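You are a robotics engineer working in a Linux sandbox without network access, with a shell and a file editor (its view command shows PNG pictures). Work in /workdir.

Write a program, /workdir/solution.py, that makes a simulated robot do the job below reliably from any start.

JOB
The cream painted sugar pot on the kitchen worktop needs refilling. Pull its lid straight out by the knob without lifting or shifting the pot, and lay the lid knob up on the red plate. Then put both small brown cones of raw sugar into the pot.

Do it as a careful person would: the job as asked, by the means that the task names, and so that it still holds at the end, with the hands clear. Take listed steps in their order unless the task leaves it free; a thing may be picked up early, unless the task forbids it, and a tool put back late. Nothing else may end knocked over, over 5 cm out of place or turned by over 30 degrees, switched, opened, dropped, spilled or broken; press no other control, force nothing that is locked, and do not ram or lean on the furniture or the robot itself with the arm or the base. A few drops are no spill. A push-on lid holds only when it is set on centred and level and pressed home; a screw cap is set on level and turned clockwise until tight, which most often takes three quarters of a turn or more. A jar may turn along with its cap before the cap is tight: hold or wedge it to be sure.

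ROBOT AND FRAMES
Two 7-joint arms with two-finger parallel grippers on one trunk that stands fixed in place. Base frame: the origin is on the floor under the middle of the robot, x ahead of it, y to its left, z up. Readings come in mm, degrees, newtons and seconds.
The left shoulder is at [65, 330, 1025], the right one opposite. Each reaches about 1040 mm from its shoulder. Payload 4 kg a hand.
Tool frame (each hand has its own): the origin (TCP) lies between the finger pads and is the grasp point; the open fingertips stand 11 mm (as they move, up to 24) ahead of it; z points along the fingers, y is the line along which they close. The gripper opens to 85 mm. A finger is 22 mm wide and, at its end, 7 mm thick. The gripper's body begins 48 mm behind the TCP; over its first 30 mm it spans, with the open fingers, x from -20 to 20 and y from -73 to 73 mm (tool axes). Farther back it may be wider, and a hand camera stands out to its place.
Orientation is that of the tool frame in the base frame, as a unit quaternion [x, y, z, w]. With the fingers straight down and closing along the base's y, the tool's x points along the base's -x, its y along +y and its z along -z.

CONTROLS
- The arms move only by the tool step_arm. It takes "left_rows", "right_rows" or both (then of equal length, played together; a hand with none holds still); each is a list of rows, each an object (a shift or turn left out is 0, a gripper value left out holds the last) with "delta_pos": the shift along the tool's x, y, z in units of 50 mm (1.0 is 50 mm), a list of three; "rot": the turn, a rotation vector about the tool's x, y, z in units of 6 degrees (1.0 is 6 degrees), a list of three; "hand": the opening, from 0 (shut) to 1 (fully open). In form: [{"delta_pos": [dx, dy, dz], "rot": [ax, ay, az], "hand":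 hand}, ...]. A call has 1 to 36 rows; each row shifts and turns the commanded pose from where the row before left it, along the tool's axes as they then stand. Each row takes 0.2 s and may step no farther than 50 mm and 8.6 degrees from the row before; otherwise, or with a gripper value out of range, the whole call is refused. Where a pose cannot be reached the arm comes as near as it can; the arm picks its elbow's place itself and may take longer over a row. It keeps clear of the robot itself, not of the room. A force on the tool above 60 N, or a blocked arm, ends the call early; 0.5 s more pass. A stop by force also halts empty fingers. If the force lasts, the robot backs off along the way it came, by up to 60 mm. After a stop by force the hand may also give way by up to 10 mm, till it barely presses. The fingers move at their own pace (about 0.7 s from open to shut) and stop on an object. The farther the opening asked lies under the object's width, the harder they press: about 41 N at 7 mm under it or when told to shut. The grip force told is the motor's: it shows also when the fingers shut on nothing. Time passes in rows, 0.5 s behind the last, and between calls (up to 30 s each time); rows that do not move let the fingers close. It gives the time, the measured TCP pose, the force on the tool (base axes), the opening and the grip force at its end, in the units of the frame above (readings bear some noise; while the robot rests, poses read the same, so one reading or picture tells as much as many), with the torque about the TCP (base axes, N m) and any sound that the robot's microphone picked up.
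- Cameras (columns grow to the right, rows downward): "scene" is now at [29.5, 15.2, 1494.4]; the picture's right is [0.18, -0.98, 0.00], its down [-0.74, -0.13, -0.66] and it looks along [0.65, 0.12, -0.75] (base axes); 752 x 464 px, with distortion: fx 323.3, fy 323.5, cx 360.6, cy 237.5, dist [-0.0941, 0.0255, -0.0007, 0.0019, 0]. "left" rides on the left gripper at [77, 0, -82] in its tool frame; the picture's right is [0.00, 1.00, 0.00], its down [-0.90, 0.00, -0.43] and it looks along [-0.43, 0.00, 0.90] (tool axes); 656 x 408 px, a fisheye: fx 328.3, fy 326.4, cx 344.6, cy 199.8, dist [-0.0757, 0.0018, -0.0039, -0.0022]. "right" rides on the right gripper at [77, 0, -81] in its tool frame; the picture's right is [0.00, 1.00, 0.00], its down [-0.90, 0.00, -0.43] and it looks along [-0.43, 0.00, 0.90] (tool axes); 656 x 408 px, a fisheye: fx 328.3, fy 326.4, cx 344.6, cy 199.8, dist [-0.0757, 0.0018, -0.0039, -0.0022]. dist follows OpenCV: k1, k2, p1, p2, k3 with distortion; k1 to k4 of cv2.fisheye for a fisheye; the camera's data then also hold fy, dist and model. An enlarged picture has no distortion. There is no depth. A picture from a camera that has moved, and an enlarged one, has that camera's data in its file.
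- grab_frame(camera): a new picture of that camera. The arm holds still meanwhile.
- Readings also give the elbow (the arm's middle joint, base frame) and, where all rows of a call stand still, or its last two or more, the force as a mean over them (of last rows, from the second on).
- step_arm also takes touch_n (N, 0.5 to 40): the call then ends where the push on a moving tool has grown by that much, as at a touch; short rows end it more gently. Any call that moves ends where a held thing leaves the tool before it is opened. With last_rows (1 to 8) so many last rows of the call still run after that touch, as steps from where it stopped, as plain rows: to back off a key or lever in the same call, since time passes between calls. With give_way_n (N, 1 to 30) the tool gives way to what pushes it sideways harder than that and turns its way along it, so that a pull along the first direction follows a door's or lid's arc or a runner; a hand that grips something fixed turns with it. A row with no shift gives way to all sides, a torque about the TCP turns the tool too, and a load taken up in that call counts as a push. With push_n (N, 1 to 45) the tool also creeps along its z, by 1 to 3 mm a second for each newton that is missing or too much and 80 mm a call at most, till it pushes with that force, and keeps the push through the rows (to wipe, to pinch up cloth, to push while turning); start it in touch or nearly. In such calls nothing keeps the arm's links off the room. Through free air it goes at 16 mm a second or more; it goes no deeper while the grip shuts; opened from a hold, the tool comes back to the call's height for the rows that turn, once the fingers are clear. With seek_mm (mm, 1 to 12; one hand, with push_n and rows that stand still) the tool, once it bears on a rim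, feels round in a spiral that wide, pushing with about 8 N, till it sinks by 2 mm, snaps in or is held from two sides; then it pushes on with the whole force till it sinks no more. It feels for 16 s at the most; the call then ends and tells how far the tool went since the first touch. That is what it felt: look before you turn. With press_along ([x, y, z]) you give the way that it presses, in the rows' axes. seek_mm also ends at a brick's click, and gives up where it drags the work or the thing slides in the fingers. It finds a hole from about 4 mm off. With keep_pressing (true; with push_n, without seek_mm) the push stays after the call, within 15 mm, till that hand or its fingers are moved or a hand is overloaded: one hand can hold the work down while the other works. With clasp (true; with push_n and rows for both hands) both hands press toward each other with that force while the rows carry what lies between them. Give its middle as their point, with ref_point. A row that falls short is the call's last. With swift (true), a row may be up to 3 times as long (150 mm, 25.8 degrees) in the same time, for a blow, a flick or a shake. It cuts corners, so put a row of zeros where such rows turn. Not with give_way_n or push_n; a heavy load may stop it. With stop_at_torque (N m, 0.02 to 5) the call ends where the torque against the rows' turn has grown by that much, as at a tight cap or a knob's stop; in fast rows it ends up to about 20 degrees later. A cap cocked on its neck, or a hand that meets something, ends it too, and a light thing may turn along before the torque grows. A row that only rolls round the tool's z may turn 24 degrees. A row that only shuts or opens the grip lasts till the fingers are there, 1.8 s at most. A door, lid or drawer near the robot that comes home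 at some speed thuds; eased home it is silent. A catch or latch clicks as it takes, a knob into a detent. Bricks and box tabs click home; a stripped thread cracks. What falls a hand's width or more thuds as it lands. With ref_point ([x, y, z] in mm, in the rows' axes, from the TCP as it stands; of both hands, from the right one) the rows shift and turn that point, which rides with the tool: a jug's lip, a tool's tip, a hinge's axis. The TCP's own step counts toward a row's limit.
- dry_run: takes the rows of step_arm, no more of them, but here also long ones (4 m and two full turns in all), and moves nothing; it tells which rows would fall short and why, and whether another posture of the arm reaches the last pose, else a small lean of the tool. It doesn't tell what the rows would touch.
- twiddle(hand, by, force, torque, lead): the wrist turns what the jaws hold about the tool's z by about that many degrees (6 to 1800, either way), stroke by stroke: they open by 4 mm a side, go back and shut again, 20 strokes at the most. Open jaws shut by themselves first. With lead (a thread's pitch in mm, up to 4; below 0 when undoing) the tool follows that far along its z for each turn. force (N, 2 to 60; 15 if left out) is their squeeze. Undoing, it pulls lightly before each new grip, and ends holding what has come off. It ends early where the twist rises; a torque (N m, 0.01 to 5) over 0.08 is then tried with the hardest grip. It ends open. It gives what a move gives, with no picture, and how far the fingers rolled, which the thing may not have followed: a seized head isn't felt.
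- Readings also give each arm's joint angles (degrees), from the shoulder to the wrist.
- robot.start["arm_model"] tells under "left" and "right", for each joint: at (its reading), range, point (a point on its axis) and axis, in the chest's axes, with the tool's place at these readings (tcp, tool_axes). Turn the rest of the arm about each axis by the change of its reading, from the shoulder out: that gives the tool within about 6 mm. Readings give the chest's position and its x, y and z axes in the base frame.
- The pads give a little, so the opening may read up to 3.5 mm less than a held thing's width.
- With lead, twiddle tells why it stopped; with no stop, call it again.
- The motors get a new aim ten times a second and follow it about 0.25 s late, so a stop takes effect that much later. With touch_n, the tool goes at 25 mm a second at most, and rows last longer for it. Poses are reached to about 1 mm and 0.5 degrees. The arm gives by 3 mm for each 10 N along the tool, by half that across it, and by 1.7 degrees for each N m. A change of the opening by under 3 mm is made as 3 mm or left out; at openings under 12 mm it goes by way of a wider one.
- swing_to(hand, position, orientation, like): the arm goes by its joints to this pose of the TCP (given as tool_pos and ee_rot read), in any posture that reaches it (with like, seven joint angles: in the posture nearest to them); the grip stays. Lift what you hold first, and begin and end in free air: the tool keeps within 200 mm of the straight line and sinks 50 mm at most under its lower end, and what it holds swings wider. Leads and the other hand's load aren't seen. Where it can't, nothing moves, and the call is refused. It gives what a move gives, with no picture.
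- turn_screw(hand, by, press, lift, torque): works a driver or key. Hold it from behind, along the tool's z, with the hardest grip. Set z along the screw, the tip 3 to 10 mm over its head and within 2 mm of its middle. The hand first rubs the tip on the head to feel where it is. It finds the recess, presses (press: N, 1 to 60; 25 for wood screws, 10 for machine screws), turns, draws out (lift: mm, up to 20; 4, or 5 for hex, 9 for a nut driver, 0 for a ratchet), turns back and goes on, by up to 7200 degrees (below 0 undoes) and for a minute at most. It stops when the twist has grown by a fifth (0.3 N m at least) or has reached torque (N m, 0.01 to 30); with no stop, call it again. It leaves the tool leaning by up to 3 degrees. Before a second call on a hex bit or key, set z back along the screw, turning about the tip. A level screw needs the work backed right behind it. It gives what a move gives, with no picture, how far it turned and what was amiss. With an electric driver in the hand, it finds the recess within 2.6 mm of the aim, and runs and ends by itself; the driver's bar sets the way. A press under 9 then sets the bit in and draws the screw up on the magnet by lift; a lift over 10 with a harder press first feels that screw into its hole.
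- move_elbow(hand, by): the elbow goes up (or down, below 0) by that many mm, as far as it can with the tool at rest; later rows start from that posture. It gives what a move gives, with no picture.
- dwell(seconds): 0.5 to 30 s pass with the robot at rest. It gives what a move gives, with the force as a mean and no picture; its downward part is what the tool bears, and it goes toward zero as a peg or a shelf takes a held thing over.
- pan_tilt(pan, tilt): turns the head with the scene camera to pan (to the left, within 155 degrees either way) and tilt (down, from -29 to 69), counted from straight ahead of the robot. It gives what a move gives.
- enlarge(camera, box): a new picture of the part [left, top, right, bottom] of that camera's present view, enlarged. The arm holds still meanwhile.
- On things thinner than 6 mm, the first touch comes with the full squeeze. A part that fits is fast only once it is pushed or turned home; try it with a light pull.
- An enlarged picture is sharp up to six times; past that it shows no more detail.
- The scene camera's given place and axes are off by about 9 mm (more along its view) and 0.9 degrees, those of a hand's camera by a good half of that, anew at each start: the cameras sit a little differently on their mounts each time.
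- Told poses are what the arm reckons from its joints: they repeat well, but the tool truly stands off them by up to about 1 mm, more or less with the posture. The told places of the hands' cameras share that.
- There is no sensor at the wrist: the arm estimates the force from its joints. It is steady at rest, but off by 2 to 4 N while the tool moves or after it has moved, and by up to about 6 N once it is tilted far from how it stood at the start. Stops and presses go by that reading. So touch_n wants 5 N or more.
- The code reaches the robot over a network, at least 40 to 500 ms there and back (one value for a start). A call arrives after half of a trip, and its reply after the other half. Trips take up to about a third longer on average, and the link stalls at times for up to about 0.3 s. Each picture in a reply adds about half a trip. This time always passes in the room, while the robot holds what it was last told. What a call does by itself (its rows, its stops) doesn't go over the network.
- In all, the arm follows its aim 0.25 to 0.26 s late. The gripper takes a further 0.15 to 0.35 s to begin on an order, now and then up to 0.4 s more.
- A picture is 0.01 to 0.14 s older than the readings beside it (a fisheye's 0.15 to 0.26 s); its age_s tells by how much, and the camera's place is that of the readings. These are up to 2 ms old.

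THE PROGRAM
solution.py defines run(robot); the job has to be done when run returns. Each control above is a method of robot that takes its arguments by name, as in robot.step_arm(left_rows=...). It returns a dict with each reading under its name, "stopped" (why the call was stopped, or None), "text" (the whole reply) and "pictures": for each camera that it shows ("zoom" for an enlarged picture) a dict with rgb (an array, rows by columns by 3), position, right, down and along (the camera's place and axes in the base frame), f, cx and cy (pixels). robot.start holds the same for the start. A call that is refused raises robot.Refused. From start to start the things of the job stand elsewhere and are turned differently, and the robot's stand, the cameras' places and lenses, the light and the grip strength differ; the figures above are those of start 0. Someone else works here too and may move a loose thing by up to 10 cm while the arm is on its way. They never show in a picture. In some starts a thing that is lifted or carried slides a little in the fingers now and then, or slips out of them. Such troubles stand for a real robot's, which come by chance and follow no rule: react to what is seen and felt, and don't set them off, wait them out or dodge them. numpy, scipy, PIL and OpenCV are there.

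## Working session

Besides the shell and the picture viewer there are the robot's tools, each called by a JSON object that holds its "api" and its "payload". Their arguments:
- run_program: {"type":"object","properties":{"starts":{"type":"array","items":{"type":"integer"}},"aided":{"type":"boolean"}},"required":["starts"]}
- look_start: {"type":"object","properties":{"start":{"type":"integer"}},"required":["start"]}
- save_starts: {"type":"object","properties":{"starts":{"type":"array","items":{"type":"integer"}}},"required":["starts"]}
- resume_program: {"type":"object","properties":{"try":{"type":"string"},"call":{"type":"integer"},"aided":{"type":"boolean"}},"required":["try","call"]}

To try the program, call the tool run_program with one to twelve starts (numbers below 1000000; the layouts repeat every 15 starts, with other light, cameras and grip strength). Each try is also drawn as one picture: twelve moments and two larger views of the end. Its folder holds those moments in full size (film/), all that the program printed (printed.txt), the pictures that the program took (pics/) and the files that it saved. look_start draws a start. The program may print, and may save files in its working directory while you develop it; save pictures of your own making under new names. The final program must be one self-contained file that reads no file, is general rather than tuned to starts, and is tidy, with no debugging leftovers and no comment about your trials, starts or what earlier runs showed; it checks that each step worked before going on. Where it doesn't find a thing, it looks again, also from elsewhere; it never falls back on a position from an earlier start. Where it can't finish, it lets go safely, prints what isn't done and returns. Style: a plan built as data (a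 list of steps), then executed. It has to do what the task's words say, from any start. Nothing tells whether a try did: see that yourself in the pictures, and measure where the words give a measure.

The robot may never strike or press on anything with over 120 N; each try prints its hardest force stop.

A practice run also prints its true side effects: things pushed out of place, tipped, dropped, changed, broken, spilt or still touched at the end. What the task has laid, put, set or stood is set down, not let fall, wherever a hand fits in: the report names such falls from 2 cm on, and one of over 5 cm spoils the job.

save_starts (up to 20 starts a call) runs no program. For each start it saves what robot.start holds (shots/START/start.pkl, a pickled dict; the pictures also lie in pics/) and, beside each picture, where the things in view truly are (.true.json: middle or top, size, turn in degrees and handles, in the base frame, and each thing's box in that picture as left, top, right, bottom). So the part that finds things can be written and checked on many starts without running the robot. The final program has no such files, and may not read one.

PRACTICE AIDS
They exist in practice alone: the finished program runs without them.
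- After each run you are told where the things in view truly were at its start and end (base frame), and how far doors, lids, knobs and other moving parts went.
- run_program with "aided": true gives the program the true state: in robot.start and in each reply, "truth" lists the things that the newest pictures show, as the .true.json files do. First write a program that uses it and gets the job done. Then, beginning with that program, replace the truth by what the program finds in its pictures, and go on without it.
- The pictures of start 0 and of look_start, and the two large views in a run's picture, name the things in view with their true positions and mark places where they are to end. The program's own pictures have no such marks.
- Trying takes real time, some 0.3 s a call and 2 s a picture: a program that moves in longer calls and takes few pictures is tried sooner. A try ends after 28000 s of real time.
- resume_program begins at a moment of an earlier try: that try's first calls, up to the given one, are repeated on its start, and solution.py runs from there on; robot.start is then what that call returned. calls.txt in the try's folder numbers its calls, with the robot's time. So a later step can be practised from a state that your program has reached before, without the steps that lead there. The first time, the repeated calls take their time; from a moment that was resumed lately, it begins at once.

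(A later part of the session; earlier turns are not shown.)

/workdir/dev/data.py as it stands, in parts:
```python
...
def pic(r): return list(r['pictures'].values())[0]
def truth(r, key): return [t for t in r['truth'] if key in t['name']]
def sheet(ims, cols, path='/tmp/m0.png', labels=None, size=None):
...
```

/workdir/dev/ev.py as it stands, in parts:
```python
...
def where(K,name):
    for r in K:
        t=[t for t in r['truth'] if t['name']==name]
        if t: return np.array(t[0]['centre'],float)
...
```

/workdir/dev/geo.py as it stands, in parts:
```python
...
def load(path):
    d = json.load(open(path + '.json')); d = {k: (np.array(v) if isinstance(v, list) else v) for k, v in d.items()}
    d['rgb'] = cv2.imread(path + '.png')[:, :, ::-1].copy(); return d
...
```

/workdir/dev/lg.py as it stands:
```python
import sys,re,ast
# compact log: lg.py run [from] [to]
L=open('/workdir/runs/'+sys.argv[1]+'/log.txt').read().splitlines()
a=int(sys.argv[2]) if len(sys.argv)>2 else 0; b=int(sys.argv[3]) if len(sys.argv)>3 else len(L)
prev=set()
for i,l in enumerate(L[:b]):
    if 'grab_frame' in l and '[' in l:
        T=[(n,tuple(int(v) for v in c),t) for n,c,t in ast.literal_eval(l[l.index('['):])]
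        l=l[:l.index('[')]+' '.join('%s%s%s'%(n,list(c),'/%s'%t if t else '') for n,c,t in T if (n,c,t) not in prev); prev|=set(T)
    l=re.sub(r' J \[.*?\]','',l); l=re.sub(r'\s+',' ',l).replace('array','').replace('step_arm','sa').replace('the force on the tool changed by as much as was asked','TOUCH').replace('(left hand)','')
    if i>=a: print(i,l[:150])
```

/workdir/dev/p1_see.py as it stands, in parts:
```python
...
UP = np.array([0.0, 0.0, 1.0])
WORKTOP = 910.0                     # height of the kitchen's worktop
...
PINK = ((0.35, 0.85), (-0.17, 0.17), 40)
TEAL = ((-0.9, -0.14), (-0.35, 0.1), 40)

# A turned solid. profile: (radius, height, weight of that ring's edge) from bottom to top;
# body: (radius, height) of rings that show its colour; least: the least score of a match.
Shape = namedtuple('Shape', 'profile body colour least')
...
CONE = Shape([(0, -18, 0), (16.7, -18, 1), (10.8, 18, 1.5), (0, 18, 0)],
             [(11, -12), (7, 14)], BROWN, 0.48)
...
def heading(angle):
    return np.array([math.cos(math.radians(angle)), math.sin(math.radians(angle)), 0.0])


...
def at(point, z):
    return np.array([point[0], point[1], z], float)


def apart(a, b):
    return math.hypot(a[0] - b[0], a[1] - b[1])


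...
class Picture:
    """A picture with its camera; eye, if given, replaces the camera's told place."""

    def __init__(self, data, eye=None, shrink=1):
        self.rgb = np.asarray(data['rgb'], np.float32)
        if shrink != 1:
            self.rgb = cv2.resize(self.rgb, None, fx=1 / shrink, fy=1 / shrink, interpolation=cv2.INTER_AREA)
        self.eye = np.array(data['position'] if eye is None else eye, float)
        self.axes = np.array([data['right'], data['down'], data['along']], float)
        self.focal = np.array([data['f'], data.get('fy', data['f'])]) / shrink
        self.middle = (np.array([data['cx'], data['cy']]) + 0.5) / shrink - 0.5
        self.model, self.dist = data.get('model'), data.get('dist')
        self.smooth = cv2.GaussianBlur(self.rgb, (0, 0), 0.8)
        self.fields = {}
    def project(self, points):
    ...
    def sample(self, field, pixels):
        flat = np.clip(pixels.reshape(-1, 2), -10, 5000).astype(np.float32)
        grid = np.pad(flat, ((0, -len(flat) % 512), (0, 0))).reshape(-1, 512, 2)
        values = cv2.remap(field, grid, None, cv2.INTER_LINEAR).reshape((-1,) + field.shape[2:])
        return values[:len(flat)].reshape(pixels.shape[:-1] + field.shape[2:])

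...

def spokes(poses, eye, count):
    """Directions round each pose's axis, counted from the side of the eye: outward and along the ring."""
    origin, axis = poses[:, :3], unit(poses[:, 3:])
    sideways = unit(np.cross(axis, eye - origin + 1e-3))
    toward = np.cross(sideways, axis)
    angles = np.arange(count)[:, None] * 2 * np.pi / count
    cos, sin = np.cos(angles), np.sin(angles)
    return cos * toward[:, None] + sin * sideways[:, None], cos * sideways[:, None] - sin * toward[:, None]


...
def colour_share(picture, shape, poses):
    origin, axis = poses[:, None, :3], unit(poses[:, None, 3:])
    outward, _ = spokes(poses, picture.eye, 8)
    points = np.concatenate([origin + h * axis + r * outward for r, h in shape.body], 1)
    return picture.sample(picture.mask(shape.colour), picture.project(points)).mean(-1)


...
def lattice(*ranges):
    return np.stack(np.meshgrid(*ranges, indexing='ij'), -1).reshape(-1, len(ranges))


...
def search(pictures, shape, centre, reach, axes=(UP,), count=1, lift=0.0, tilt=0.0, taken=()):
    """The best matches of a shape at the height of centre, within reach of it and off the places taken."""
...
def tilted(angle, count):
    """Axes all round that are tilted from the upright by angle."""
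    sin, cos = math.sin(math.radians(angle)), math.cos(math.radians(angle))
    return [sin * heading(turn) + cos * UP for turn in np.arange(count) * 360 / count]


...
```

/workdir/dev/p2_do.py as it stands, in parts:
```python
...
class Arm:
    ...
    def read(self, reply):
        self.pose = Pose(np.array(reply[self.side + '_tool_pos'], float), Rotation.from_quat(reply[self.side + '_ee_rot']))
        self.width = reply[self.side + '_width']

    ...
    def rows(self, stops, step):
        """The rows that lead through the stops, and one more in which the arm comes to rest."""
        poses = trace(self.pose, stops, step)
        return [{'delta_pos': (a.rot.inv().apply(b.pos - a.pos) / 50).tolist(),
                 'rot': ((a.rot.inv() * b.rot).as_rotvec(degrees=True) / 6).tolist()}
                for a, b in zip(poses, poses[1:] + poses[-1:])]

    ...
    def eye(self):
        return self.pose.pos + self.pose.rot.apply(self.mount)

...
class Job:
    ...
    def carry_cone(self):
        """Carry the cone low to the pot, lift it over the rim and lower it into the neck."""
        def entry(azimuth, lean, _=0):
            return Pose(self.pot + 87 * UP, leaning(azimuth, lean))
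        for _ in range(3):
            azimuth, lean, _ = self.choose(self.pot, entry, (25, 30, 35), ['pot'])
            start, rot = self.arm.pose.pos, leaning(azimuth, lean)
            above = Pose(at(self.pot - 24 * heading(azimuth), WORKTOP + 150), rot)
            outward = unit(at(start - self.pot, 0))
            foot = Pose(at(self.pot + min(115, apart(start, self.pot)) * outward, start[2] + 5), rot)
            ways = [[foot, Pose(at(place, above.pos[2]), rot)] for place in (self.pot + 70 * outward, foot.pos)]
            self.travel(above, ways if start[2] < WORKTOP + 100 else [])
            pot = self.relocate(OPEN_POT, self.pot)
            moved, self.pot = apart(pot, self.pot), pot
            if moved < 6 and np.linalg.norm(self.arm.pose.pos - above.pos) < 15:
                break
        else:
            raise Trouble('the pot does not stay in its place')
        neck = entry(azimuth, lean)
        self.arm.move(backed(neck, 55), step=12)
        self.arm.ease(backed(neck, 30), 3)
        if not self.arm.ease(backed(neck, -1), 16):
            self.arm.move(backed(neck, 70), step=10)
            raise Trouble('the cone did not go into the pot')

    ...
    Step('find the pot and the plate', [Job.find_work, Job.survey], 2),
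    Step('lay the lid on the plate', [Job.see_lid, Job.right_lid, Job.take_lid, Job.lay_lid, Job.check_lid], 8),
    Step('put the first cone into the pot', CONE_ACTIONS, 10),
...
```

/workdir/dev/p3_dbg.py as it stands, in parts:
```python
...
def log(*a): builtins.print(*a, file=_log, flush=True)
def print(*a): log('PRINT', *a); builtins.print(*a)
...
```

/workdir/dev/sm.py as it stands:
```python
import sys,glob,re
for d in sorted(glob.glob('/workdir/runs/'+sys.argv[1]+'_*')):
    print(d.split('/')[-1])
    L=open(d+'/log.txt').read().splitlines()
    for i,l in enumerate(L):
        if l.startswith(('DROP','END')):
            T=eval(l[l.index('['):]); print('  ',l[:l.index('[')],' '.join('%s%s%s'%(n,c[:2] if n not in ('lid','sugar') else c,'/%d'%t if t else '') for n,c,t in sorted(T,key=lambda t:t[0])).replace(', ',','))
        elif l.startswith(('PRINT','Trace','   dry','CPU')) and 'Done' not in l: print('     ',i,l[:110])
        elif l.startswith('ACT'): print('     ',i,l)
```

```bash
cd /workdir/runs; for d in 008* 009* 010* 011* 012* 017* 018*; do echo "$d: $(grep -v '^Done' $d/printed.txt | sed 's/put the //; s/ into the pot//; s/lay the lid on the plate/lid/' | tr '\n' '|' | cut -c1-260)"; done; cd ../dev; python3 sm.py 018
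```

```text
008_start0: 
009_start1: 
009_start10: lid: it slipped out of the fingers|lid: the lid does not stay in its place|lid: the lid does not stay in its place|lid: the lid does not stay in its place|lid: the lid does not stay in its place|lid: the lid does not stay in its place|lid: the lid does not sta
009_start12: second cone: the cone has moved|
009_start13: lid: it slipped out of the fingers|first cone: the cone has moved|
009_start14: 
009_start15: 
009_start6: 
009_start8: lid: it slipped out of the fingers|second cone: it slipped out of the fingers|second cone: it slipped out of the fingers|
010_start0: 
011_start17: second cone: it slipped out of the fingers|let go: stopped in row 3 (left hand): the held thing left the tool; the commanded pose is now the measured one|
011_start18: 
011_start19: 
011_start20: 
011_start22: first cone: the cone has moved|
011_start24: lid: it slipped out of the fingers|first cone: it slipped out of the fingers|
011_start25: 
011_start26: first cone: the cone has moved|
012_start30: 
012_start31: drops: the arm fell short of its aim|Not done: drops|
012_start32: 
012_start33: drops: it slipped out of the fingers|Not done: drops|
012_start36: 
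012_start39: 
012_start40: drops: the arm fell short of its aim|Not done: drops|
012_start42: 
017_start45: cycle: it slipped out of the fingers|cycle: it slipped out of the fingers|
017_start46: 
017_start47: cycle: it slipped out of the fingers|cycle: it slipped out of the fingers|cycle: it slipped out of the fingers|
017_start51: cycle: it slipped out of the fingers|lid: it slipped out of the fingers|
017_start55: cycle: the lid has moved|cycle: the arm fell short of its aim|let go: the arm fell short of its aim|cycle: the fingers met something on the way down|cycle: the fingers met something on the way down|Not done: cycle; lid; end|
017_start57: cycle: the lid does not stay in its place|cycle: the lid does not stay in its place|cycle: the lid does not stay in its place|cycle: the lid does not stay in its place|Not done: cycle; cycle; lid; end|
018_start60: cycle: the cone has moved|cycle: the cone is not where it was|cycle: there is no room for the hand|cycle: there is no room for the hand|cycle: there is no room for the hand|cycle: there is no room for the hand|Not done: cycle; first cone; cycle; cycle; put the
018_start61: cycle: the cone is not where it was|cycle: the cone is not where it was|first cone: the cone is not where it was|cycle: the cone is not where it was|cycle: stopped in row 10 (left hand): the arm was blocked (hand on something outside); the commanded pose is no
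018_start63: cycle: the cone is not where it was|cycle: the cone is not where it was|cycle: the cone is not where it was|cycle: the cone is not where it was|cycle: the cone is not where it was|cycle: the cone is not where it was|Not done: cycle; first cone; cycle; cycle; p
018_start66: cycle: the fingers did not get a proper hold|cycle: the fingers did not get a proper hold|cycle: the fingers did not get a proper hold|cycle: the fingers did not get a proper hold|cycle: it slipped out of the fingers|Not done: cycle; first cone; cycle; cycle; 
018_start70: find the pot and the plate: pot and plate were not both found|find the pot and the plate: pot and plate were not both found|Not done: find the pot and the plate; lid; cycle; cycle; cycle; first cone; cycle; cycle; put the second cone into the pot; see that the
018_start71: cycle: the cone is not where it was|cycle: no cone is in sight|cycle: no cone is in sight|cycle: no cone is in sight|cycle: no cone is in sight|Not done: cycle; second cone; see that the lid still lies on the plate; take the hand clear; end|
018_start60
      158 PRINT cycle: the cone has moved
   DROP 3  lid[773,221,936] plate[773,221] pot[744,433] sugar[645,391,928] sugar[515,285,928]
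   DROP 4  lid[773,221,936] plate[773,221] pot[744,433] sugar[610,374,928]/180 sugar[515,285,928]
      226 PRINT cycle: the cone is not where it was
      230 PRINT cycle: there is no room for the hand
      234 PRINT cycle: there is no room for the hand
      238 PRINT cycle: there is no room for the hand
      242 PRINT cycle: there is no room for the hand
      246 PRINT Not done: cycle; put the first cone into the pot; cycle; cycle; put the second cone into the pot; see th
      247 CPU 45.81712704900001
018_start61
   DROP 3  lid[343,585,936] plate[341,586] pot[220,779] sugar[192,655,924]/99 sugar[53,584,928]
   DROP 1  lid[343,585,936] plate[341,586] pot[220,779] sugar[175,689,924]/99 sugar[53,584,928]
      133 PRINT cycle: the cone is not where it was
      159 PRINT cycle: the cone is not where it was
   DROP 2  
      205 PRINT put the first cone into the pot: the cone is not where it was
      316 PRINT cycle: the cone is not where it was
      417 PRINT cycle: stopped in row 10 (left hand): the arm was blocked (hand on something outside); the commanded pos
      423 PRINT cycle: stopped in row 2 (left hand): the arm was blocked (hand on something outside); the commanded pose
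      429 PRINT cycle: stopped in row 2 (left hand): the arm was blocked (hand on something outside); the commanded pose
      435 PRINT cycle: stopped in row 3 (left hand): the arm was blocked (hand on something outside); the commanded pose
      439 PRINT Not done: cycle; cycle; put the second cone into the pot; see that the lid still lies on the plate; take
      440 CPU 92.65871464199999
018_start63
   DROP 3  lid[775,169,936] plate[775,168] pot[738,420] sugar[605,300,924]/99 sugar[479,424,928]
      92 PRINT cycle: the cone is not where it was
   DROP 3  lid[775,169,936] plate[775,168] pot[738,420] sugar[661,358,924]/99 sugar[479,424,928]
      138 PRINT cycle: the cone is not where it was
      156 PRINT cycle: the cone is not where it was
      174 PRINT cycle: the cone is not where it was
      192 PRINT cycle: the cone is not where it was
      210 PRINT cycle: the cone is not where it was
      214 PRINT Not done: cycle; put the first cone into the pot; cycle; cycle; put the second cone into the pot; see th
      215 CPU 39.81156105
018_start66
   DROP 4  lid[809,187,936] plate[809,187] pot[816,363] sugar[564,387,928] sugar[664,391,924]/99
   DROP 3  lid[809,187,936] plate[809,187] pot[816,363] sugar[564,387,928] sugar[750,406,924]/99
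      132 PRINT cycle: the fingers did not get a proper hold
      156 PRINT cycle: the fingers did not get a proper hold
      180 PRINT cycle: the fingers did not get a proper hold
      204 PRINT cycle: the fingers did not get a proper hold
      229 PRINT cycle: it slipped out of the fingers
      235 PRINT Not done: cycle; put the first cone into the pot; cycle; cycle; put the second cone into the pot; see th
      236 CPU 26.333930976999998
018_start70
      28 PRINT find the pot and the plate: pot and plate were not both found
      58 PRINT find the pot and the plate: pot and plate were not both found
      62 PRINT Not done: find the pot and the plate; lay the lid on the plate; cycle; cycle; cycle; put the first cone 
      63 CPU 28.41788534
018_start71
   DROP 3  lid[787,243,936] plate[786,246] pot[753,445] sugar[647,420,928] sugar[611,528,928]
   DROP 3  lid[787,243,936] plate[786,246] pot[753,445] sugar[576,374,924]/99 sugar[611,528,928]
   DROP 2  lid[787,243,936] plate[786,246] pot[753,445] sugar[576,374,924]/99 sugar[641,498,924]/99
   DROP 4  lid[787,243,936] plate[786,246] pot[753,445] sugar[680,418,928]/180 sugar[768,446,928]/99
      255 PRINT cycle: the cone is not where it was
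      384 PRINT cycle: no cone is in sight
      513 PRINT cycle: no cone is in sight
      646 PRINT cycle: no cone is in sight
      779 PRINT cycle: no cone is in sight
      783 PRINT Not done: cycle; put the second cone into the pot; see that the lid still lies on the plate; take the ha
      784 CPU 209.729981638
```

```bash
cd /workdir/dev; python3 lg.py 018_start63 78 158 | cut -c1-170; python3 lg.py 018_start66 108 134
```

```text
78  sa 6 t 81.5 pos [693.0, 391.0, 1060.6] F [2.6, -4.4, -2.2] w 40.2 g 0.1 
79  sa 3 t 82.9 pos [676.7, 389.5, 1095.9] F [4.4, -3.5, -1.0] w 40.2 g 0.0 
80  sa 9 t 85.6 pos [470.1, 307.7, 1187.7] F [1.8, -5.1, -2.7] w 85.0 g 0.1 
81  grab_frame 12 sugar[605, 300, 924]/99
82 DROP 3 [('lid', [775, 169, 936], 0), ('plate', [775, 168, 918], 0), ('sugar', [605, 300, 924], 99), ('pot', [738, 420, 956], 0), ('sugar', [479, 424, 
83 == look_for_cones
84 == take_cone
85  choose [ 0. 30. 0.]
86  sa 9 t 89.2 pos [629.0, 385.7, 1060.0] F [2.2, -4.4, -0.9] w 46.5 g 0.2 
87  grab_frame 13 
88  enlarge 14 [167, 13, 522, 364] 
89  scores 0.17 0.17 0.16 0.15
90  scores 0.38L 0.36L 0.36L 0.33L
91  find_cones -> [] 2.0s
92 PRINT cycle: the cone is not where it was
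93 == let_go
94 == look_for_cones
95  sa 8 t 94.6 pos [473.3, 378.4, 1188.3] F [1.9, -3.2, -1.0] w 85.0 g 0.0 
96  grab_frame 15 
97  enlarge 16 [192, 109, 458, 368] 
98  scores 0.55 0.15 0.15 0.14
99  scores 0.54L 0.38L 0.31L 0.25L
100  scores 0.55 0.54L
101  find_cones -> [([477. , 422.5, 928. , 0. , 0. , 1. ]), ([602. , 299. , 923.8, 0.8, 0.5, -0.2])] 2.3s
102 == take_cone
103  choose [ 0. 30. 0.]
104  sa 7 t 100.6 pos [537.4, 303.3, 1059.1] F [1.4, -2.7, -0.4] w 46.5 g 0.1 
105  grab_frame 17 
106  enlarge 18 [165, 11, 522, 364] 
107  scores 0.18 0.13 0.13 0.10
108  scores 0.55L 0.39L 0.34L 0.23L
109  scores 0.55L
110  find_cones -> [([603.4, 299.5, 923.8, 0.8, 0.5, -0.2])] 2.2s
111  choose [40. 15. 0.]
112  sa 9 t 107.0 pos [590.4, 290.1, 982.2] F [2.9, -2.1, 0.5] w 46.5 g 0.0 
113  grab_frame 19 
114  enlarge 20 [255, 132, 422, 294] 
115  scores 0.17
116  scores 0.59L
117  scores 0.59L
118  find_cones -> [([604.4, 299.8, 923.8, 0.8, 0.5, -0.2])] 0.1s
119  sa 13 t 111.5 pos [601.1, 297.5, 938.6] F [2.6, -2.8, -1.0] w 46.5 g 0.0 
120  sa 1 t 113.5 pos [601.0, 297.5, 938.9] F [2.5, -2.9, -1.0] w 31.5 g 32.1 
121  sa 4 t 115.1 pos [600.5, 298.1, 956.7] F [2.3, -1.5, -0.5] w 31.5 g 31.9 
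122 == _drop
123  sa 7 t 117.4 pos [652.8, 343.6, 962.0] F [1.4, -4.6, -1.5] w 31.5 g 31.9 
124  sa 6 t 119.4 pos [686.1, 373.0, 1059.9] F [2.4, -2.1, -2.0] w 39.9 g 0.1 
125  sa 3 t 120.8 pos [669.5, 371.3, 1096.7] F [2.6, -4.4, -0.4] w 39.9 g 0.1 
126  sa 9 t 123.5 pos [470.6, 308.4, 1188.1] F [2.6, -3.7, -1.0] w 84.7 g 0.1 
127  grab_frame 21 sugar[661, 358, 924]/99
128 DROP 3 [('lid', [775, 169, 936], 0), ('plate', [775, 168, 918], 0), ('sugar', [661, 358, 924], 99), ('pot', [738, 420, 956], 0), ('sugar', [479, 424, 
129 == look_for_cones
130 == take_cone
131  choose [ 0. 30. 0.]
132  sa 8 t 126.9 pos [621.2, 368.5, 1058.9] F [3.2, -3.8, -2.0] w 45.8 g 0.1 
133  grab_frame 22 
134  enlarge 23 [163, 12, 520, 365] 
135  scores 0.18 0.16 0.16 0.14
136  scores 0.41L 0.41L 0.37L 0.34L
137  find_cones -> [] 1.9s
138 PRINT cycle: the cone is not where it was
139 == let_go
140 == look_for_cones
141  sa 8 t 132.3 pos [473.7, 378.7, 1188.7] F [1.9, -2.2, 0.0] w 84.7 g 0.1 
142  grab_frame 24 
143  enlarge 25 [193, 108, 459, 367] 
144  scores 0.55 0.17 0.15 0.15
145  scores 0.51L 0.27L 0.25L 0.23L
146  scores 0.55 0.51L
147  find_cones -> [([477. , 422.6, 928. , 0. , 0. , 1. ]), ([658.3, 357.6, 923.8, 0.8, 0.5, -0.2])] 2.3s
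148 == take_cone
149  choose [ 0. 30. 0.]
150  sa 7 t 138.4 pos [593.7, 354.1, 1058.7] F [0.6, -2.2, 1.7] w 45.8 g 0.1 
151  grab_frame 26 
152  enlarge 27 [163, 11, 520, 365] 
153  scores 0.18 0.16 0.16 0.16
154  scores 0.41L 0.39L 0.38L 0.33L
155  find_cones -> [] 2.1s
156 PRINT cycle: the cone is not where it was
157 == let_go
108  sa 9 t 100.2 pos [527.5, 294.0, 1186.7] F [1.3, 0.9, -0.8] w 85.0 g 0.1 
109  grab_frame 17 sugar[750, 406, 924]/99
110 DROP 3 [('lid', [809, 187, 936], 0), ('plate', [809, 187, 918], 0), ('sugar', [564, 387, 928], 0), ('pot', [816, 363, 956], 0), ('sugar', [750, 406, 9
111 == look_for_cones
112 == take_cone
113  choose [ 0. 30. 0.]
114  sa 9 t 103.4 pos [684.8, 368.6, 1059.7] F [0.1, 0.8, 0.0] w 46.4 g 0.1 
115  grab_frame 18 
116  enlarge 19 [161, 14, 517, 366] 
117  scores 0.24 0.22 0.19 0.18
118  scores 0.62L 0.41L 0.38L 0.37L
119  scores 0.62L
120  find_cones -> [([752.8, 404.5, 923.8, -0.1, -1. , -0.1])] 1.9s
121  choose [-40. 8. 25.]
122  sa 12 t 109.6 pos [745.9, 409.7, 984.8] F [0.0, 1.0, -2.4] w 46.4 g 0.0 
123  grab_frame 20 
124  enlarge 21 [250, 136, 415, 291] 
125  scores 0.20
126  scores 0.64L
127  scores 0.64L
128  find_cones -> [([750.3, 406.3, 923.8, -0.2, -1. , -0.2])] 0.1s
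129  sa 13 t 113.9 pos [748.7, 407.1, 939.1] F [1.4, 2.0, -0.1] w 46.4 g 0.0 
130  sa 1 t 115.7 pos [748.6, 406.9, 938.8] F [0.7, -0.2, 0.6] w 43.3 g 32.2 
131  sa 1 t 117.4 pos [748.6, 406.9, 938.8] F [0.6, -0.1, 0.5] w 46.0 g 0.1 
132 PRINT cycle: the fingers did not get a proper hold
133 == let_go
```

```bash
cd /workdir/dev; cat > w6.py <<'E'
import pickle,glob,sys,json,numpy as np
from data import *
exec(open('p1_see.py').read())
ims=[];lab=[]
for run,ks in (('018_start63',(14,23,27)),('018_start61',None),('018_start60',None)):
    K=pickle.load(open('/workdir/runs/%s/keep2.pkl'%run,'rb'))[1:]
    if ks is None:
        L=open('/workdir/runs/%s/log.txt'%run).read().splitlines(); ks=[];last=None
        for l in L:
            if 'enlarge' in l: last=int(l.split()[1])
            if 'not where it was' in l or 'no room' in l: 
                if last not in ks: ks.append(last)
    for k in ks:
        r=K[k]; ims.append(pic(r)['rgb']); lab.append('%s %d %s'%(run,k,[(t['centre'],t['tilt']) for t in truth(r,'cone')]))
print(lab)
sheet(ims,5,labels=lab,size=(380,380))
E
python3 w6.py
```

```text
['018_start63 14 [([605.0, 300.0, 924.0], 99), ([479.0, 424.0, 928.0], 0)]', '018_start63 23 [([661.0, 358.0, 924.0], 99), ([479.0, 424.0, 928.0], 0)]', '018_start63 27 [([661.0, 358.0, 924.0], 99), ([479.0, 424.0, 928.0], 0)]', '018_start61 22 [([175.0, 689.0, 924.0], 99)]', '018_start61 28 [([175.0, 689.0, 924.0], 99)]', '018_start61 37 []', '018_start61 62 []', '018_start60 44 [([610.0, 374.0, 928.0], 180), ([515.0, 285.0, 928.0], 0)]']
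```

View /tmp/m0.png

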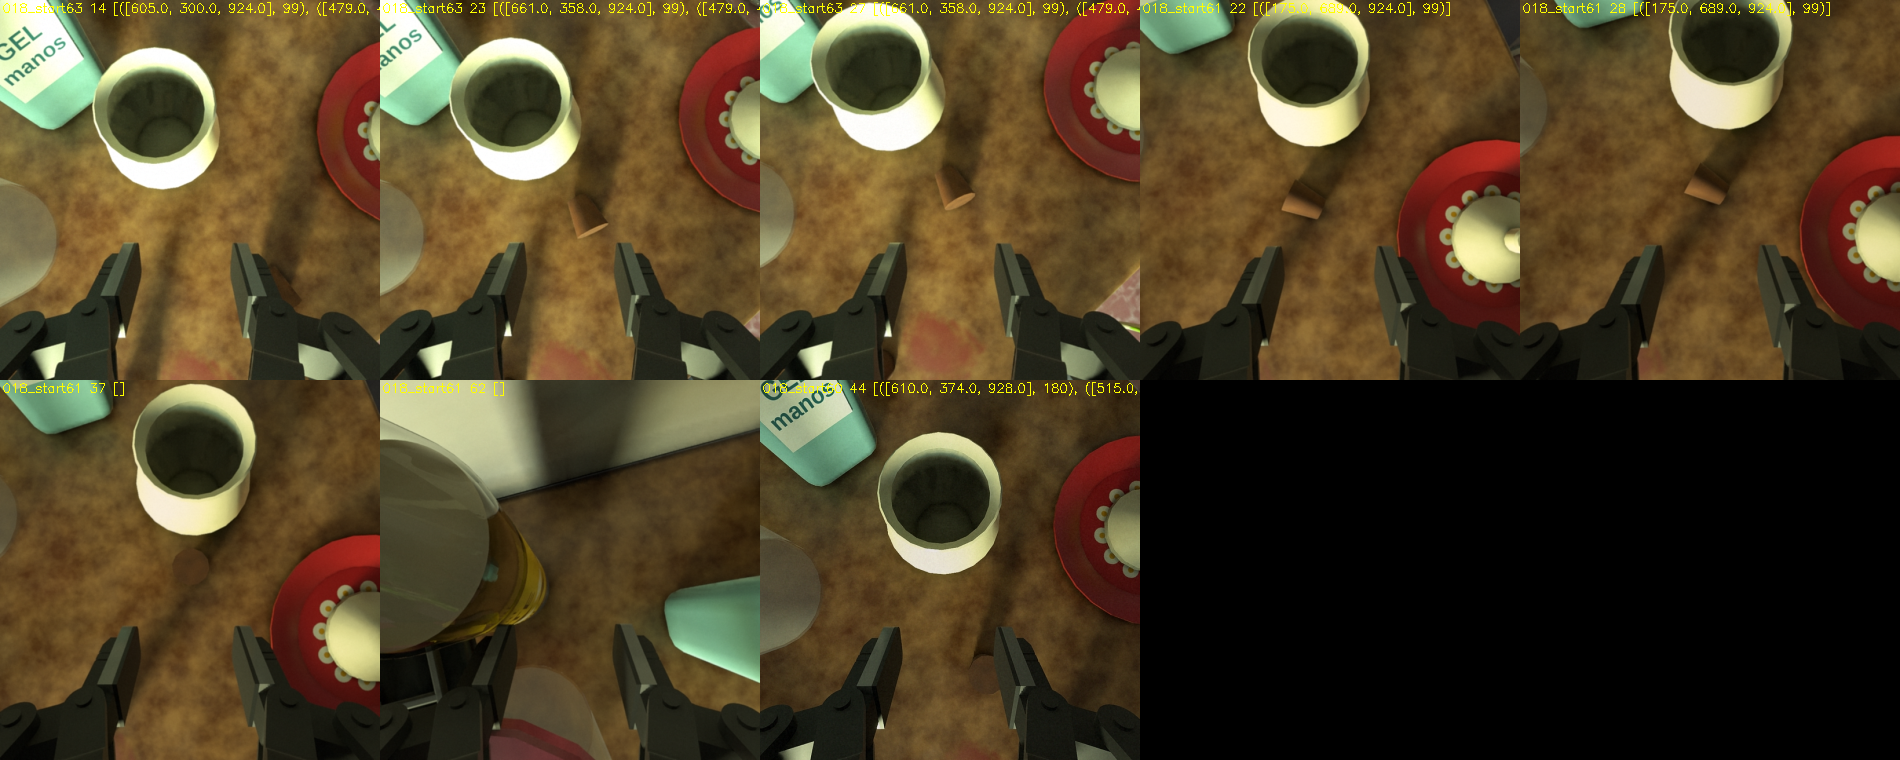

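```bash
cd /workdir/dev; cp p1_see.py p1_v2.bak; cp p2_do.py p2_v2.bak; python3 - <<'E'
s=open('p1_see.py').read()
s=s.replace('''TEAL = ((-0.9, -0.14), (-0.35, 0.1), 40)
''','''TEAL = ((-0.9, -0.14), (-0.35, 0.1), 40)
# The two logarithms, under a camera with no colour cast, of the grey fingers and of the room as a whole.
FINGER_TINT, ROOM_TINT = (-0.09, -0.26), (-0.07, -0.21)
''')
s=s.replace('''    """A picture with its camera; eye, if given, replaces the camera's told place."""

    def __init__(self, data, eye=None, shrink=1):
        self.rgb = np.asarray(data['rgb'], np.float32)
''','''    """A picture with its camera; gains undo its colour cast, and eye replaces the camera's told place."""

    def __init__(self, data, gains=1, eye=None, shrink=1):
        self.rgb = np.asarray(data['rgb'] * gains, np.float32)
        self.rgb = np.where(data['rgb'] > 250, np.maximum(self.rgb, self.rgb[..., 1:2]), self.rgb)
''')
s=s.replace('''def spokes(''','''def white_balance(colours, tint):
    """The gains for red, green and blue that give the colours, on the whole, that tint."""
    logs = np.log(colours[(colours[:, 1] > 10) & (colours.max(1) < 245)] + 2)
    return np.exp([tint[0], 0, tint[1]] - np.median(logs - logs[:, 1:2], axis=0))


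def spokes(''',1)
open('p1_see.py','w').write(s)
E
cat > ds.py <<'E'
# dataset helpers
import pickle,glob,sys,json,numpy as np,os
from data import *
exec(open('/workdir/dev/p1_see.py').read())
np.set_printoptions(precision=2,suppress=True,linewidth=200,sign=' ')
FP=lattice([14],np.r_[-64:-49:2,50:65:2],np.arange(-50,-32,2))
def gains_of(s,side='left'):
    P=Picture(s['pictures'][side]); rot=Rotation.from_quat(s[side+'_ee_rot']); pos=np.array(s[side+'_tool_pos'])
    return white_balance(P.sample(P.smooth,P.project(pos+rot.apply(FP))),FINGER_TINT)
def zooms(pat='*'):
    for d in sorted(glob.glob('/workdir/runs/%s/keep2.pkl'%pat)):
        K=pickle.load(open(d,'rb')); s=K[0]
        if 'truth' not in s or 't' in s and s['t']>0: continue
        g=gains_of(s); name=d.split('/')[-2]; known={}
        for k,r in enumerate(K[1:]):
            if 'zoom' not in r['pictures']: continue
            p=pic(r); eye=r['eye']; al=np.array(p['along']); H,W=p['rgb'].shape[:2]
            ray=al+np.array(p['right'])*(W/2-p['cx'])/p['f']+np.array(p['down'])*(H/2-p['cy'])/p['f']
            c=eye+ray*(928-eye[2])/ray[2]
            yield name,k,r,Picture(p,g,eye,shrink=max(1.0,0.5*p['f']/np.linalg.norm(c-eye))),c
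E
cat > w7.py <<'E'
from ds import *
# build cone crops with fitted poses
out=[]
for name,k,r,P,c in zooms():
    cs=[t for t in truth(r,'cone') if t['centre'][2]<940]
    pot=truth(r,'painted')
    item=dict(name=name,k=k,c=c,cones=[],rgb=P.rgb.astype(np.float16),cam=(P.eye,P.axes,P.focal,P.middle),pot=np.array(pot[0]['centre']) if pot else None)
    for t in cs:
        ce=np.array(t['centre'],float)
        if pot and apart(ce,pot[0]['centre'])<40: continue
        item['cones'].append((ce,t['tilt'],t['yaw']))
    out.append(item)
print(len(out),sum(len(i['cones']) for i in out),[sum(1 for i in out for c in i['cones'] if lo<=c[1]<hi) for lo,hi in((0,10),(10,90),(90,110),(110,170),(170,190))])
pickle.dump(out,open('/tmp/zooms.pkl','wb'))
E
python3 w7.py; ls -la /tmp/zooms.pkl
```

```text
407 503 [330, 0, 53, 0, 120]
-rw-r--r-- 1 agent agent 825300238 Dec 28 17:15 /tmp/zooms.pkl
```

```bash
cd /workdir/dev; rm /tmp/zooms.pkl; cat >> ds.py <<'E'
def items():
    for name,k,r,P,c in zooms():
        if name=='018_start71' and k>70 and k%7: continue
        pot=truth(r,'painted'); pot=np.array(pot[0]['centre']) if pot else None
        cs=[(np.array(t['centre'],float),t['tilt'],t['yaw']) for t in truth(r,'cone') if t['centre'][2]<940]
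        cs=[x for x in cs if pot is None or apart(x[0],pot)>40]
        yield name,k,P,c,cs,pot
def fit_true(P,ce,tilt):
    axes=[UP] if tilt<10 else [-UP] if tilt>170 else tilted(99.3,18)
    S=CONE._replace(colour=((-5,5),(-5,5),0),least=0)
    m=search([P],S,at(ce,WORKTOP+(13.8 if 10<tilt<170 else 18)),5,axes,1,tilt=0.03*(10<tilt<170))
    return m[0] if m else None
E
cat > w8.py <<'E'
from ds import *
C=[];W=[];ims=[];lab=[];rows=[]
for name,k,P,c,cs,pot in items():
    for ce,tilt,yaw in cs:
        px=P.project(ce); H,Wd=P.rgb.shape[:2]
        if not(30<px[0]<Wd-30 and 30<px[1]<H-30): continue
        m=fit_true(P,ce,tilt)
        if m is None: continue
        o,ax=m.pose[:3],m.pose[3:]
        outw,_=spokes(m.pose[None],P.eye,12)
        pts=np.concatenate([o+h*ax+r*outw[0] for r,h in ((11,-12),(9,0),(7,14),(3,0))])
        ring=at(o,WORKTOP)+np.array([r*heading(a) for r in(45,55) for a in range(0,360,15)])
        sm=cv2.GaussianBlur(P.rgb,(0,0),1.5)
        f=lambda v:np.c_[np.log((v[:,0]+2)/(v[:,1]+2)),np.log((v[:,2]+2)/(v[:,1]+2)),v[:,1]]
        a=f(P.sample(sm,P.project(pts))); b=f(P.sample(sm,P.project(ring)))
        C.append(a);W.append(b); rows.append((name,k,tilt,m.score,colour_share(P,CONE,m.pose[None])[0],np.median(a,0),np.median(b,0)))
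pickle.dump((C,W,rows),open('/tmp/cw.pkl','wb'))
C=np.concatenate(C);W=np.concatenate(W)
img=np.zeros((700,1400,3),np.uint8)
for A,ch in((W,1),(C,2)):
    Hh,_,_=np.histogram2d(A[:,1],A[:,0],bins=140,range=((-1.1,-.1),(0,1.0)))
    img[:,:700,ch]=cv2.resize(np.clip(255*np.sqrt(Hh/Hh.max())*1.3,0,255).astype(np.uint8),(700,700),interpolation=0)
    Hh,_,_=np.histogram2d(np.log(A[:,2]+1),A[:,0]+0.8*A[:,1],bins=140,range=((2,5.5),(-.6,.4)))
    img[:,700:,ch]=cv2.resize(np.clip(255*np.sqrt(Hh/Hh.max())*1.3,0,255).astype(np.uint8),(700,700),interpolation=0)
for i in range(0,1400,70): img[:,i,0]=200
for i in range(0,700,70): img[i,:,0]=200
cv2.imwrite('/tmp/m0.png',img)
for r in rows:
    if r[2]>10 and r[0]!='018_start71' or r[3]*r[4]<.5: print(r[0],r[1],r[2],'%.2f %.2f'%r[3:5],r[5],r[6])
E
python3 w8.py | head -90
```

```text
008_start0 9 0 0.34 0.65 [ 0.26 -0.47 41.3 ] [ 0.   -0.31 32.9 ]
009_start1 9 0 0.42 0.67 [ 0.27 -0.44 65.83] [ 0.25 -0.49 60.57]
009_start13 12 0 0.48 1.00 [ 0.29 -0.47 76.65] [ 0.26 -0.65 91.63]
009_start13 16 0 0.49 1.00 [ 0.29 -0.47 82.25] [ 0.26 -0.64 97.08]
009_start14 7 0 0.42 1.00 [ 0.34 -0.65 45.3 ] [ 0.28 -0.73 60.53]
009_start14 9 0 0.46 1.00 [ 0.33 -0.64 48.93] [ 0.27 -0.71 55.54]
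009_start14 13 0 0.45 1.00 [ 0.33 -0.61 52.17] [ 0.27 -0.71 64.07]
009_start14 14 0 0.27 0.90 [ 0.33 -0.64 45.98] [ 0.25 -0.69 40.68]
009_start14 16 0 0.49 1.00 [ 0.33 -0.63 44.94] [ 0.28 -0.74 63.  ]
009_start14 18 0 0.47 0.94 [ 0.33 -0.62 49.24] [ 0.27 -0.71 63.69]
009_start15 9 0 0.17 0.50 [ 0.25 -0.43 53.1 ] [ 0.   -0.28 39.59]
010_start0 9 0 0.31 0.62 [ 0.27 -0.48 40.5 ] [ 0.   -0.32 30.27]
011_start19 9 0 0.52 0.94 [ 0.32 -0.54 58.88] [ 0.27 -0.67 82.01]
011_start20 7 0 0.44 1.00 [ 0.34 -0.6  43.58] [ 0.28 -0.68 70.8 ]
011_start20 8 0 0.50 1.00 [ 0.33 -0.58 53.75] [ 0.28 -0.65 87.24]
011_start20 12 0 0.47 1.00 [ 0.34 -0.6  44.38] [ 0.28 -0.68 73.3 ]
011_start20 15 0 0.12 0.00 [ 0.03 -0.23 14.49] [ 0.14 -0.33 37.67]
011_start20 17 0 0.48 1.00 [ 0.33 -0.58 45.15] [ 0.28 -0.68 73.51]
011_start20 17 0 0.07 0.00 [ -0.06  -0.22 197.35] [ 0.   -0.33 29.52]
011_start25 10 0 0.13 0.18 [ 0.12 -0.37 32.01] [ 0.06 -0.35 37.62]
018_start60 7 0 0.45 0.94 [ 0.37 -0.64 38.11] [ 0.27 -0.67 62.92]
018_start60 8 0 0.49 1.00 [ 0.37 -0.62 40.56] [ 0.27 -0.68 66.  ]
018_start60 12 0 0.48 1.00 [ 0.36 -0.64 37.93] [ 0.27 -0.67 63.29]
018_start60 15 0 0.48 0.99 [ 0.36 -0.63 36.33] [ 0.29 -0.71 63.38]
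018_start60 16 0 0.47 1.00 [ 0.35 -0.6  38.46] [ 0.28 -0.7  66.97]
018_start60 20 0 0.47 1.00 [ 0.35 -0.61 40.13] [ 0.28 -0.69 70.09]
018_start60 21 0 0.47 1.00 [ 0.35 -0.6  39.15] [ 0.28 -0.7  67.42]
018_start60 24 0 0.47 1.00 [ 0.36 -0.63 35.9 ] [ 0.28 -0.69 64.15]
018_start60 25 0 0.49 1.00 [ 0.36 -0.62 37.64] [ 0.27 -0.67 67.73]
018_start60 30 0 0.41 0.82 [ 0.29 -0.52 41.41] [ 0.   -0.35 26.68]
018_start60 34 0 0.39 0.80 [ 0.28 -0.51 44.85] [ 0.   -0.32 28.33]
018_start60 44 180 0.35 0.88 [ 0.3  -0.54 48.17] [ 0.25 -0.66 65.46]
018_start61 12 0 0.45 0.81 [ 0.25 -0.42 62.78] [ 0.23 -0.58 52.14]
018_start61 17 99 0.56 0.94 [ 0.3  -0.53 79.02] [ 0.27 -0.66 64.74]
018_start61 19 99 0.62 0.88 [ 0.28 -0.5  77.92] [ 0.22 -0.58 59.42]
018_start61 22 99 0.64 0.76 [ 0.32 -0.59 55.47] [ 0.27 -0.68 75.06]
018_start61 24 99 0.63 0.77 [ 0.35 -0.59 62.16] [ 0.29 -0.67 69.88]
018_start61 26 99 0.64 0.94 [ 0.34 -0.58 70.4 ] [ 0.29 -0.66 76.26]
018_start61 28 99 0.64 0.88 [ 0.34 -0.6  59.71] [ 0.27 -0.7  68.96]
018_start61 30 99 0.63 0.94 [ 0.35 -0.58 70.45] [ 0.29 -0.66 76.84]
018_start61 32 99 0.64 0.88 [ 0.34 -0.61 59.26] [ 0.27 -0.7  68.42]
018_start61 34 99 0.69 0.81 [ 0.32 -0.57 47.02] [ 0.21 -0.59 60.45]
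018_start63 9 0 0.51 0.92 [ 0.32 -0.52 76.45] [ 0.09 -0.42 63.17]
018_start63 14 99 0.30 0.48 [-0.06 -0.3  39.77] [ 0.27 -0.63 89.93]
018_start63 16 99 0.54 1.00 [ 0.36 -0.65 63.1 ] [ 0.29 -0.68 85.17]
018_start63 18 99 0.56 1.00 [ 0.37 -0.67 45.53] [ 0.29 -0.68 88.54]
018_start63 18 0 0.14 0.12 [-0.06 -0.34 40.73] [ 0.02 -0.35 58.2 ]
018_start63 20 99 0.59 1.00 [ 0.37 -0.66 38.54] [ 0.27 -0.62 74.02]
018_start63 23 99 0.54 0.96 [ 0.37 -0.74 46.34] [ 0.28 -0.69 92.43]
018_start63 25 99 0.54 0.94 [ 0.36 -0.67 59.57] [ 0.26 -0.68 91.19]
018_start63 27 99 0.59 0.91 [ 0.37 -0.74 45.3 ] [ 0.27 -0.69 91.17]
018_start63 29 99 0.55 0.94 [ 0.35 -0.66 63.58] [ 0.26 -0.67 96.95]
018_start63 31 99 0.57 1.00 [ 0.37 -0.72 53.08] [  0.27  -0.67 102.32]
018_start63 33 99 0.55 0.94 [ 0.36 -0.67 59.08] [ 0.26 -0.68 90.43]
018_start63 35 99 0.57 0.88 [ 0.37 -0.75 44.68] [ 0.28 -0.7  87.45]
018_start63 37 99 0.57 0.94 [ 0.35 -0.66 64.98] [ 0.26 -0.66 98.04]
018_start63 39 99 0.58 0.95 [ 0.37 -0.73 46.15] [ 0.27 -0.69 91.4 ]
018_start66 14 99 0.55 0.95 [  0.28  -0.51 109.47] [ 0.24 -0.61 69.71]
018_start66 16 99 0.67 1.00 [  0.28  -0.52 105.59] [ 0.21 -0.51 52.78]
018_start66 19 99 0.62 1.00 [ 0.32 -0.61 82.36] [ 0.24 -0.67 90.35]
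018_start66 21 99 0.64 1.00 [ 0.31 -0.62 45.98] [ 0.04 -0.49 70.76]
018_start66 23 99 0.62 0.93 [ 0.33 -0.62 79.05] [ 0.24 -0.69 86.27]
018_start66 25 99 0.64 1.00 [ 0.31 -0.63 41.34] [ 0.02 -0.48 75.64]
018_start66 27 99 0.61 0.95 [ 0.33 -0.62 81.91] [ 0.25 -0.69 90.33]
018_start66 29 99 0.69 0.89 [ 0.32 -0.58 62.6 ] [ 0.06 -0.46 72.7 ]
018_start66 31 99 0.62 0.93 [ 0.34 -0.62 81.16] [ 0.25 -0.69 89.39]
018_start66 33 99 0.68 0.88 [ 0.32 -0.58 59.38] [ 0.05 -0.47 65.3 ]
018_start66 35 99 0.61 0.98 [ 0.33 -0.63 75.89] [ 0.25 -0.69 82.96]
018_start66 37 99 0.71 1.00 [ 0.35 -0.64 95.14] [ 0.17 -0.65 59.16]
018_start71 9 0 0.51 0.91 [ 0.34 -0.57 53.95] [ 0.28 -0.68 69.35]
018_start71 19 99 0.40 0.95 [ 0.36 -0.65 31.  ] [ 0.27 -0.46 68.59]
018_start71 19 0 0.54 0.90 [ 0.31 -0.52 57.03] [ 0.27 -0.65 64.13]
018_start71 26 99 0.37 0.00 [-0.08 -0.31 39.32] [ 0.25 -0.5  61.31]
018_start71 26 99 0.49 1.00 [ 0.32 -0.56 90.48] [ 0.27 -0.68 75.56]
018_start71 33 99 0.54 0.86 [ 0.38 -0.65 36.47] [ 0.3  -0.69 79.06]
018_start71 44 99 0.59 0.81 [ 0.4  -0.72 30.88] [ 0.26 -0.59 73.2 ]
018_start71 147 180 0.49 0.97 [ 0.35 -0.68 59.1 ] [ 0.25 -0.64 83.41]
018_start71 182 180 0.49 0.98 [ 0.35 -0.68 58.18] [ 0.25 -0.65 81.39]
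```

View /tmp/m0.png

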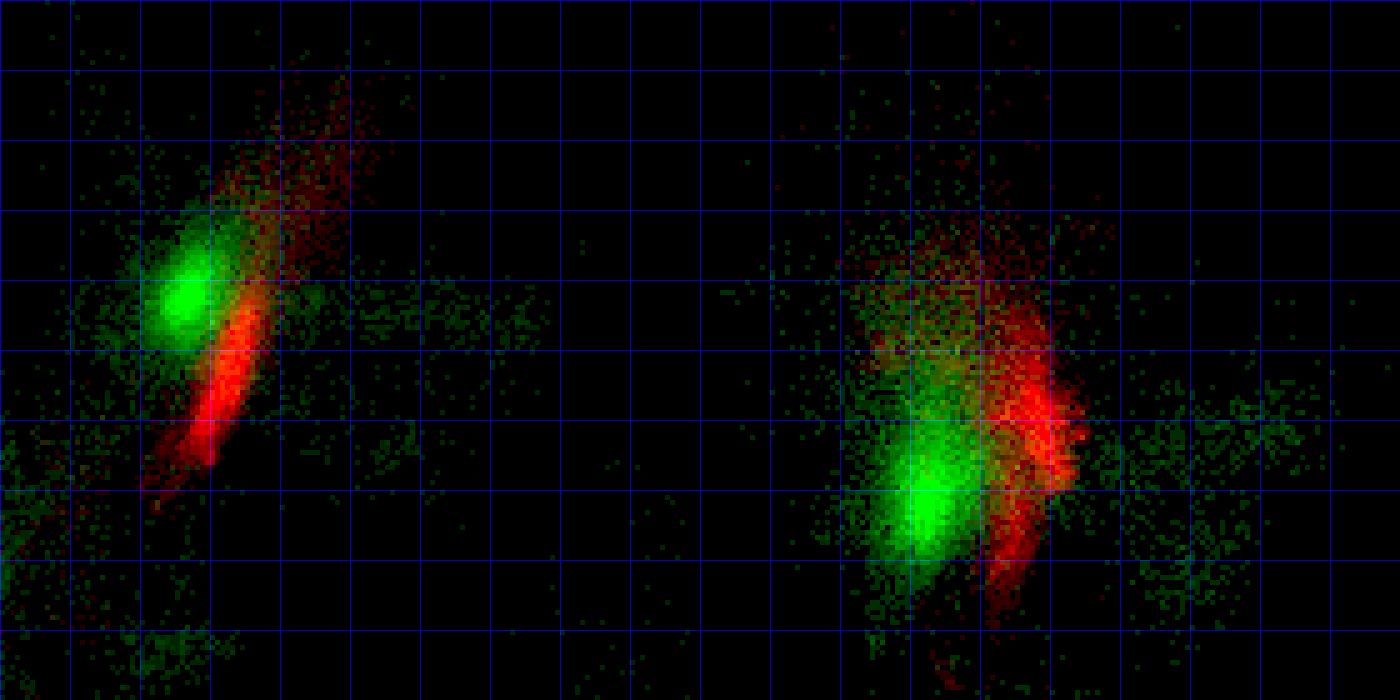

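```bash
cd /workdir/dev; cat > w9.py <<'E'
from ds import *
C,W,rows=pickle.load(open('/tmp/cw.pkl','rb'))
by={}
for c,w,r in zip(C,W,rows):
    if r[4]>.7 and r[3]>.4: by.setdefault(r[0],[]).append((c,w))
for n,l in by.items():
    c=np.concatenate([x[0] for x in l]); w=np.concatenate([x[1] for x in l]); w=w[(w[:,0]>.1)&(w[:,0]<.45)]
    d=lambda a:a[:,0]+.33*a[:,1]
    print(n,len(l),'cone',np.percentile(d(c),[5,25,50,75,95]),'top',np.percentile(d(w),[25,50,75,95]),'b',np.percentile(c[:,1],[2,98]),'g',np.percentile(c[:,2],[2,50]).astype(int))
E
python3 w9.py
```

```text
008_start0 6 cone [ 0.11  0.12  0.14  0.15  0.16] top [ 0.04  0.06  0.09  0.16] b [-0.68 -0.51] g [ 41  57]
009_start1 6 cone [ 0.11  0.13  0.14  0.15  0.17] top [ 0.04  0.06  0.08  0.16] b [-0.89 -0.45] g [ 25  56]
009_start12 8 cone [ 0.12  0.13  0.14  0.15  0.16] top [ 0.04  0.06  0.09  0.2 ] b [-0.71 -0.47] g [ 41  57]
009_start13 11 cone [ 0.11  0.13  0.14  0.16  0.19] top [ 0.03  0.05  0.08  0.15] b [-0.78 -0.45] g [ 28  68]
009_start14 12 cone [ 0.1   0.11  0.12  0.13  0.15] top [ 0.02  0.03  0.05  0.1 ] b [-0.73 -0.55] g [ 40  58]
009_start15 6 cone [ 0.11  0.13  0.14  0.15  0.16] top [ 0.04  0.06  0.09  0.17] b [-0.64 -0.48] g [ 54  70]
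009_start6 7 cone [ 0.1   0.14  0.15  0.16  0.17] top [ 0.04  0.07  0.09  0.19] b [-0.76 -0.38] g [ 29  66]
009_start8 10 cone [ 0.12  0.13  0.14  0.15  0.17] top [ 0.04  0.06  0.09  0.19] b [-0.7  -0.49] g [ 38  52]
010_start0 6 cone [ 0.11  0.12  0.14  0.15  0.16] top [ 0.04  0.06  0.09  0.16] b [-0.68 -0.51] g [ 40  58]
011_start17 9 cone [ 0.13  0.14  0.15  0.16  0.18] top [ 0.04  0.07  0.1   0.21] b [-0.68 -0.45] g [ 36  58]
011_start18 7 cone [ 0.12  0.13  0.15  0.16  0.18] top [ 0.04  0.06  0.08  0.12] b [-0.88 -0.5 ] g [ 28  70]
011_start19 7 cone [ 0.12  0.13  0.14  0.15  0.17] top [ 0.04  0.06  0.08  0.13] b [-0.76 -0.51] g [ 31  54]
011_start20 10 cone [ 0.12  0.13  0.14  0.15  0.16] top [ 0.04  0.05  0.08  0.21] b [-0.78 -0.46] g [ 31  51]
011_start22 9 cone [ 0.11  0.12  0.13  0.14  0.15] top [ 0.03  0.05  0.07  0.17] b [-0.65 -0.46] g [ 49  70]
011_start24 10 cone [ 0.11  0.13  0.14  0.15  0.17] top [ 0.03  0.05  0.08  0.11] b [-0.83 -0.47] g [ 36  72]
011_start25 7 cone [ 0.11  0.13  0.14  0.15  0.17] top [ 0.04  0.05  0.08  0.1 ] b [-0.66 -0.47] g [ 47  63]
011_start26 9 cone [ 0.12  0.13  0.15  0.16  0.18] top [ 0.03  0.05  0.08  0.14] b [-0.85 -0.45] g [ 30  65]
018_start60 25 cone [ 0.11  0.12  0.13  0.15  0.18] top [ 0.03  0.05  0.09  0.16] b [-0.83 -0.51] g [ 25  48]
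018_start61 20 cone [ 0.09  0.12  0.14  0.16  0.18] top [ 0.04  0.07  0.09  0.16] b [-0.93 -0.41] g [ 23  56]
018_start63 22 cone [ 0.11  0.13  0.14  0.16  0.17] top [ 0.03  0.06  0.07  0.12] b [-0.85 -0.49] g [ 34  63]
018_start66 17 cone [ 0.06  0.09  0.12  0.13  0.15] top [ 0.01  0.03  0.05  0.1 ] b [-0.87 -0.42] g [ 31  63]
018_start71 38 cone [ 0.11  0.13  0.14  0.15  0.17] top [ 0.02  0.05  0.07  0.11] b [-0.86 -0.48] g [ 29  58]
```

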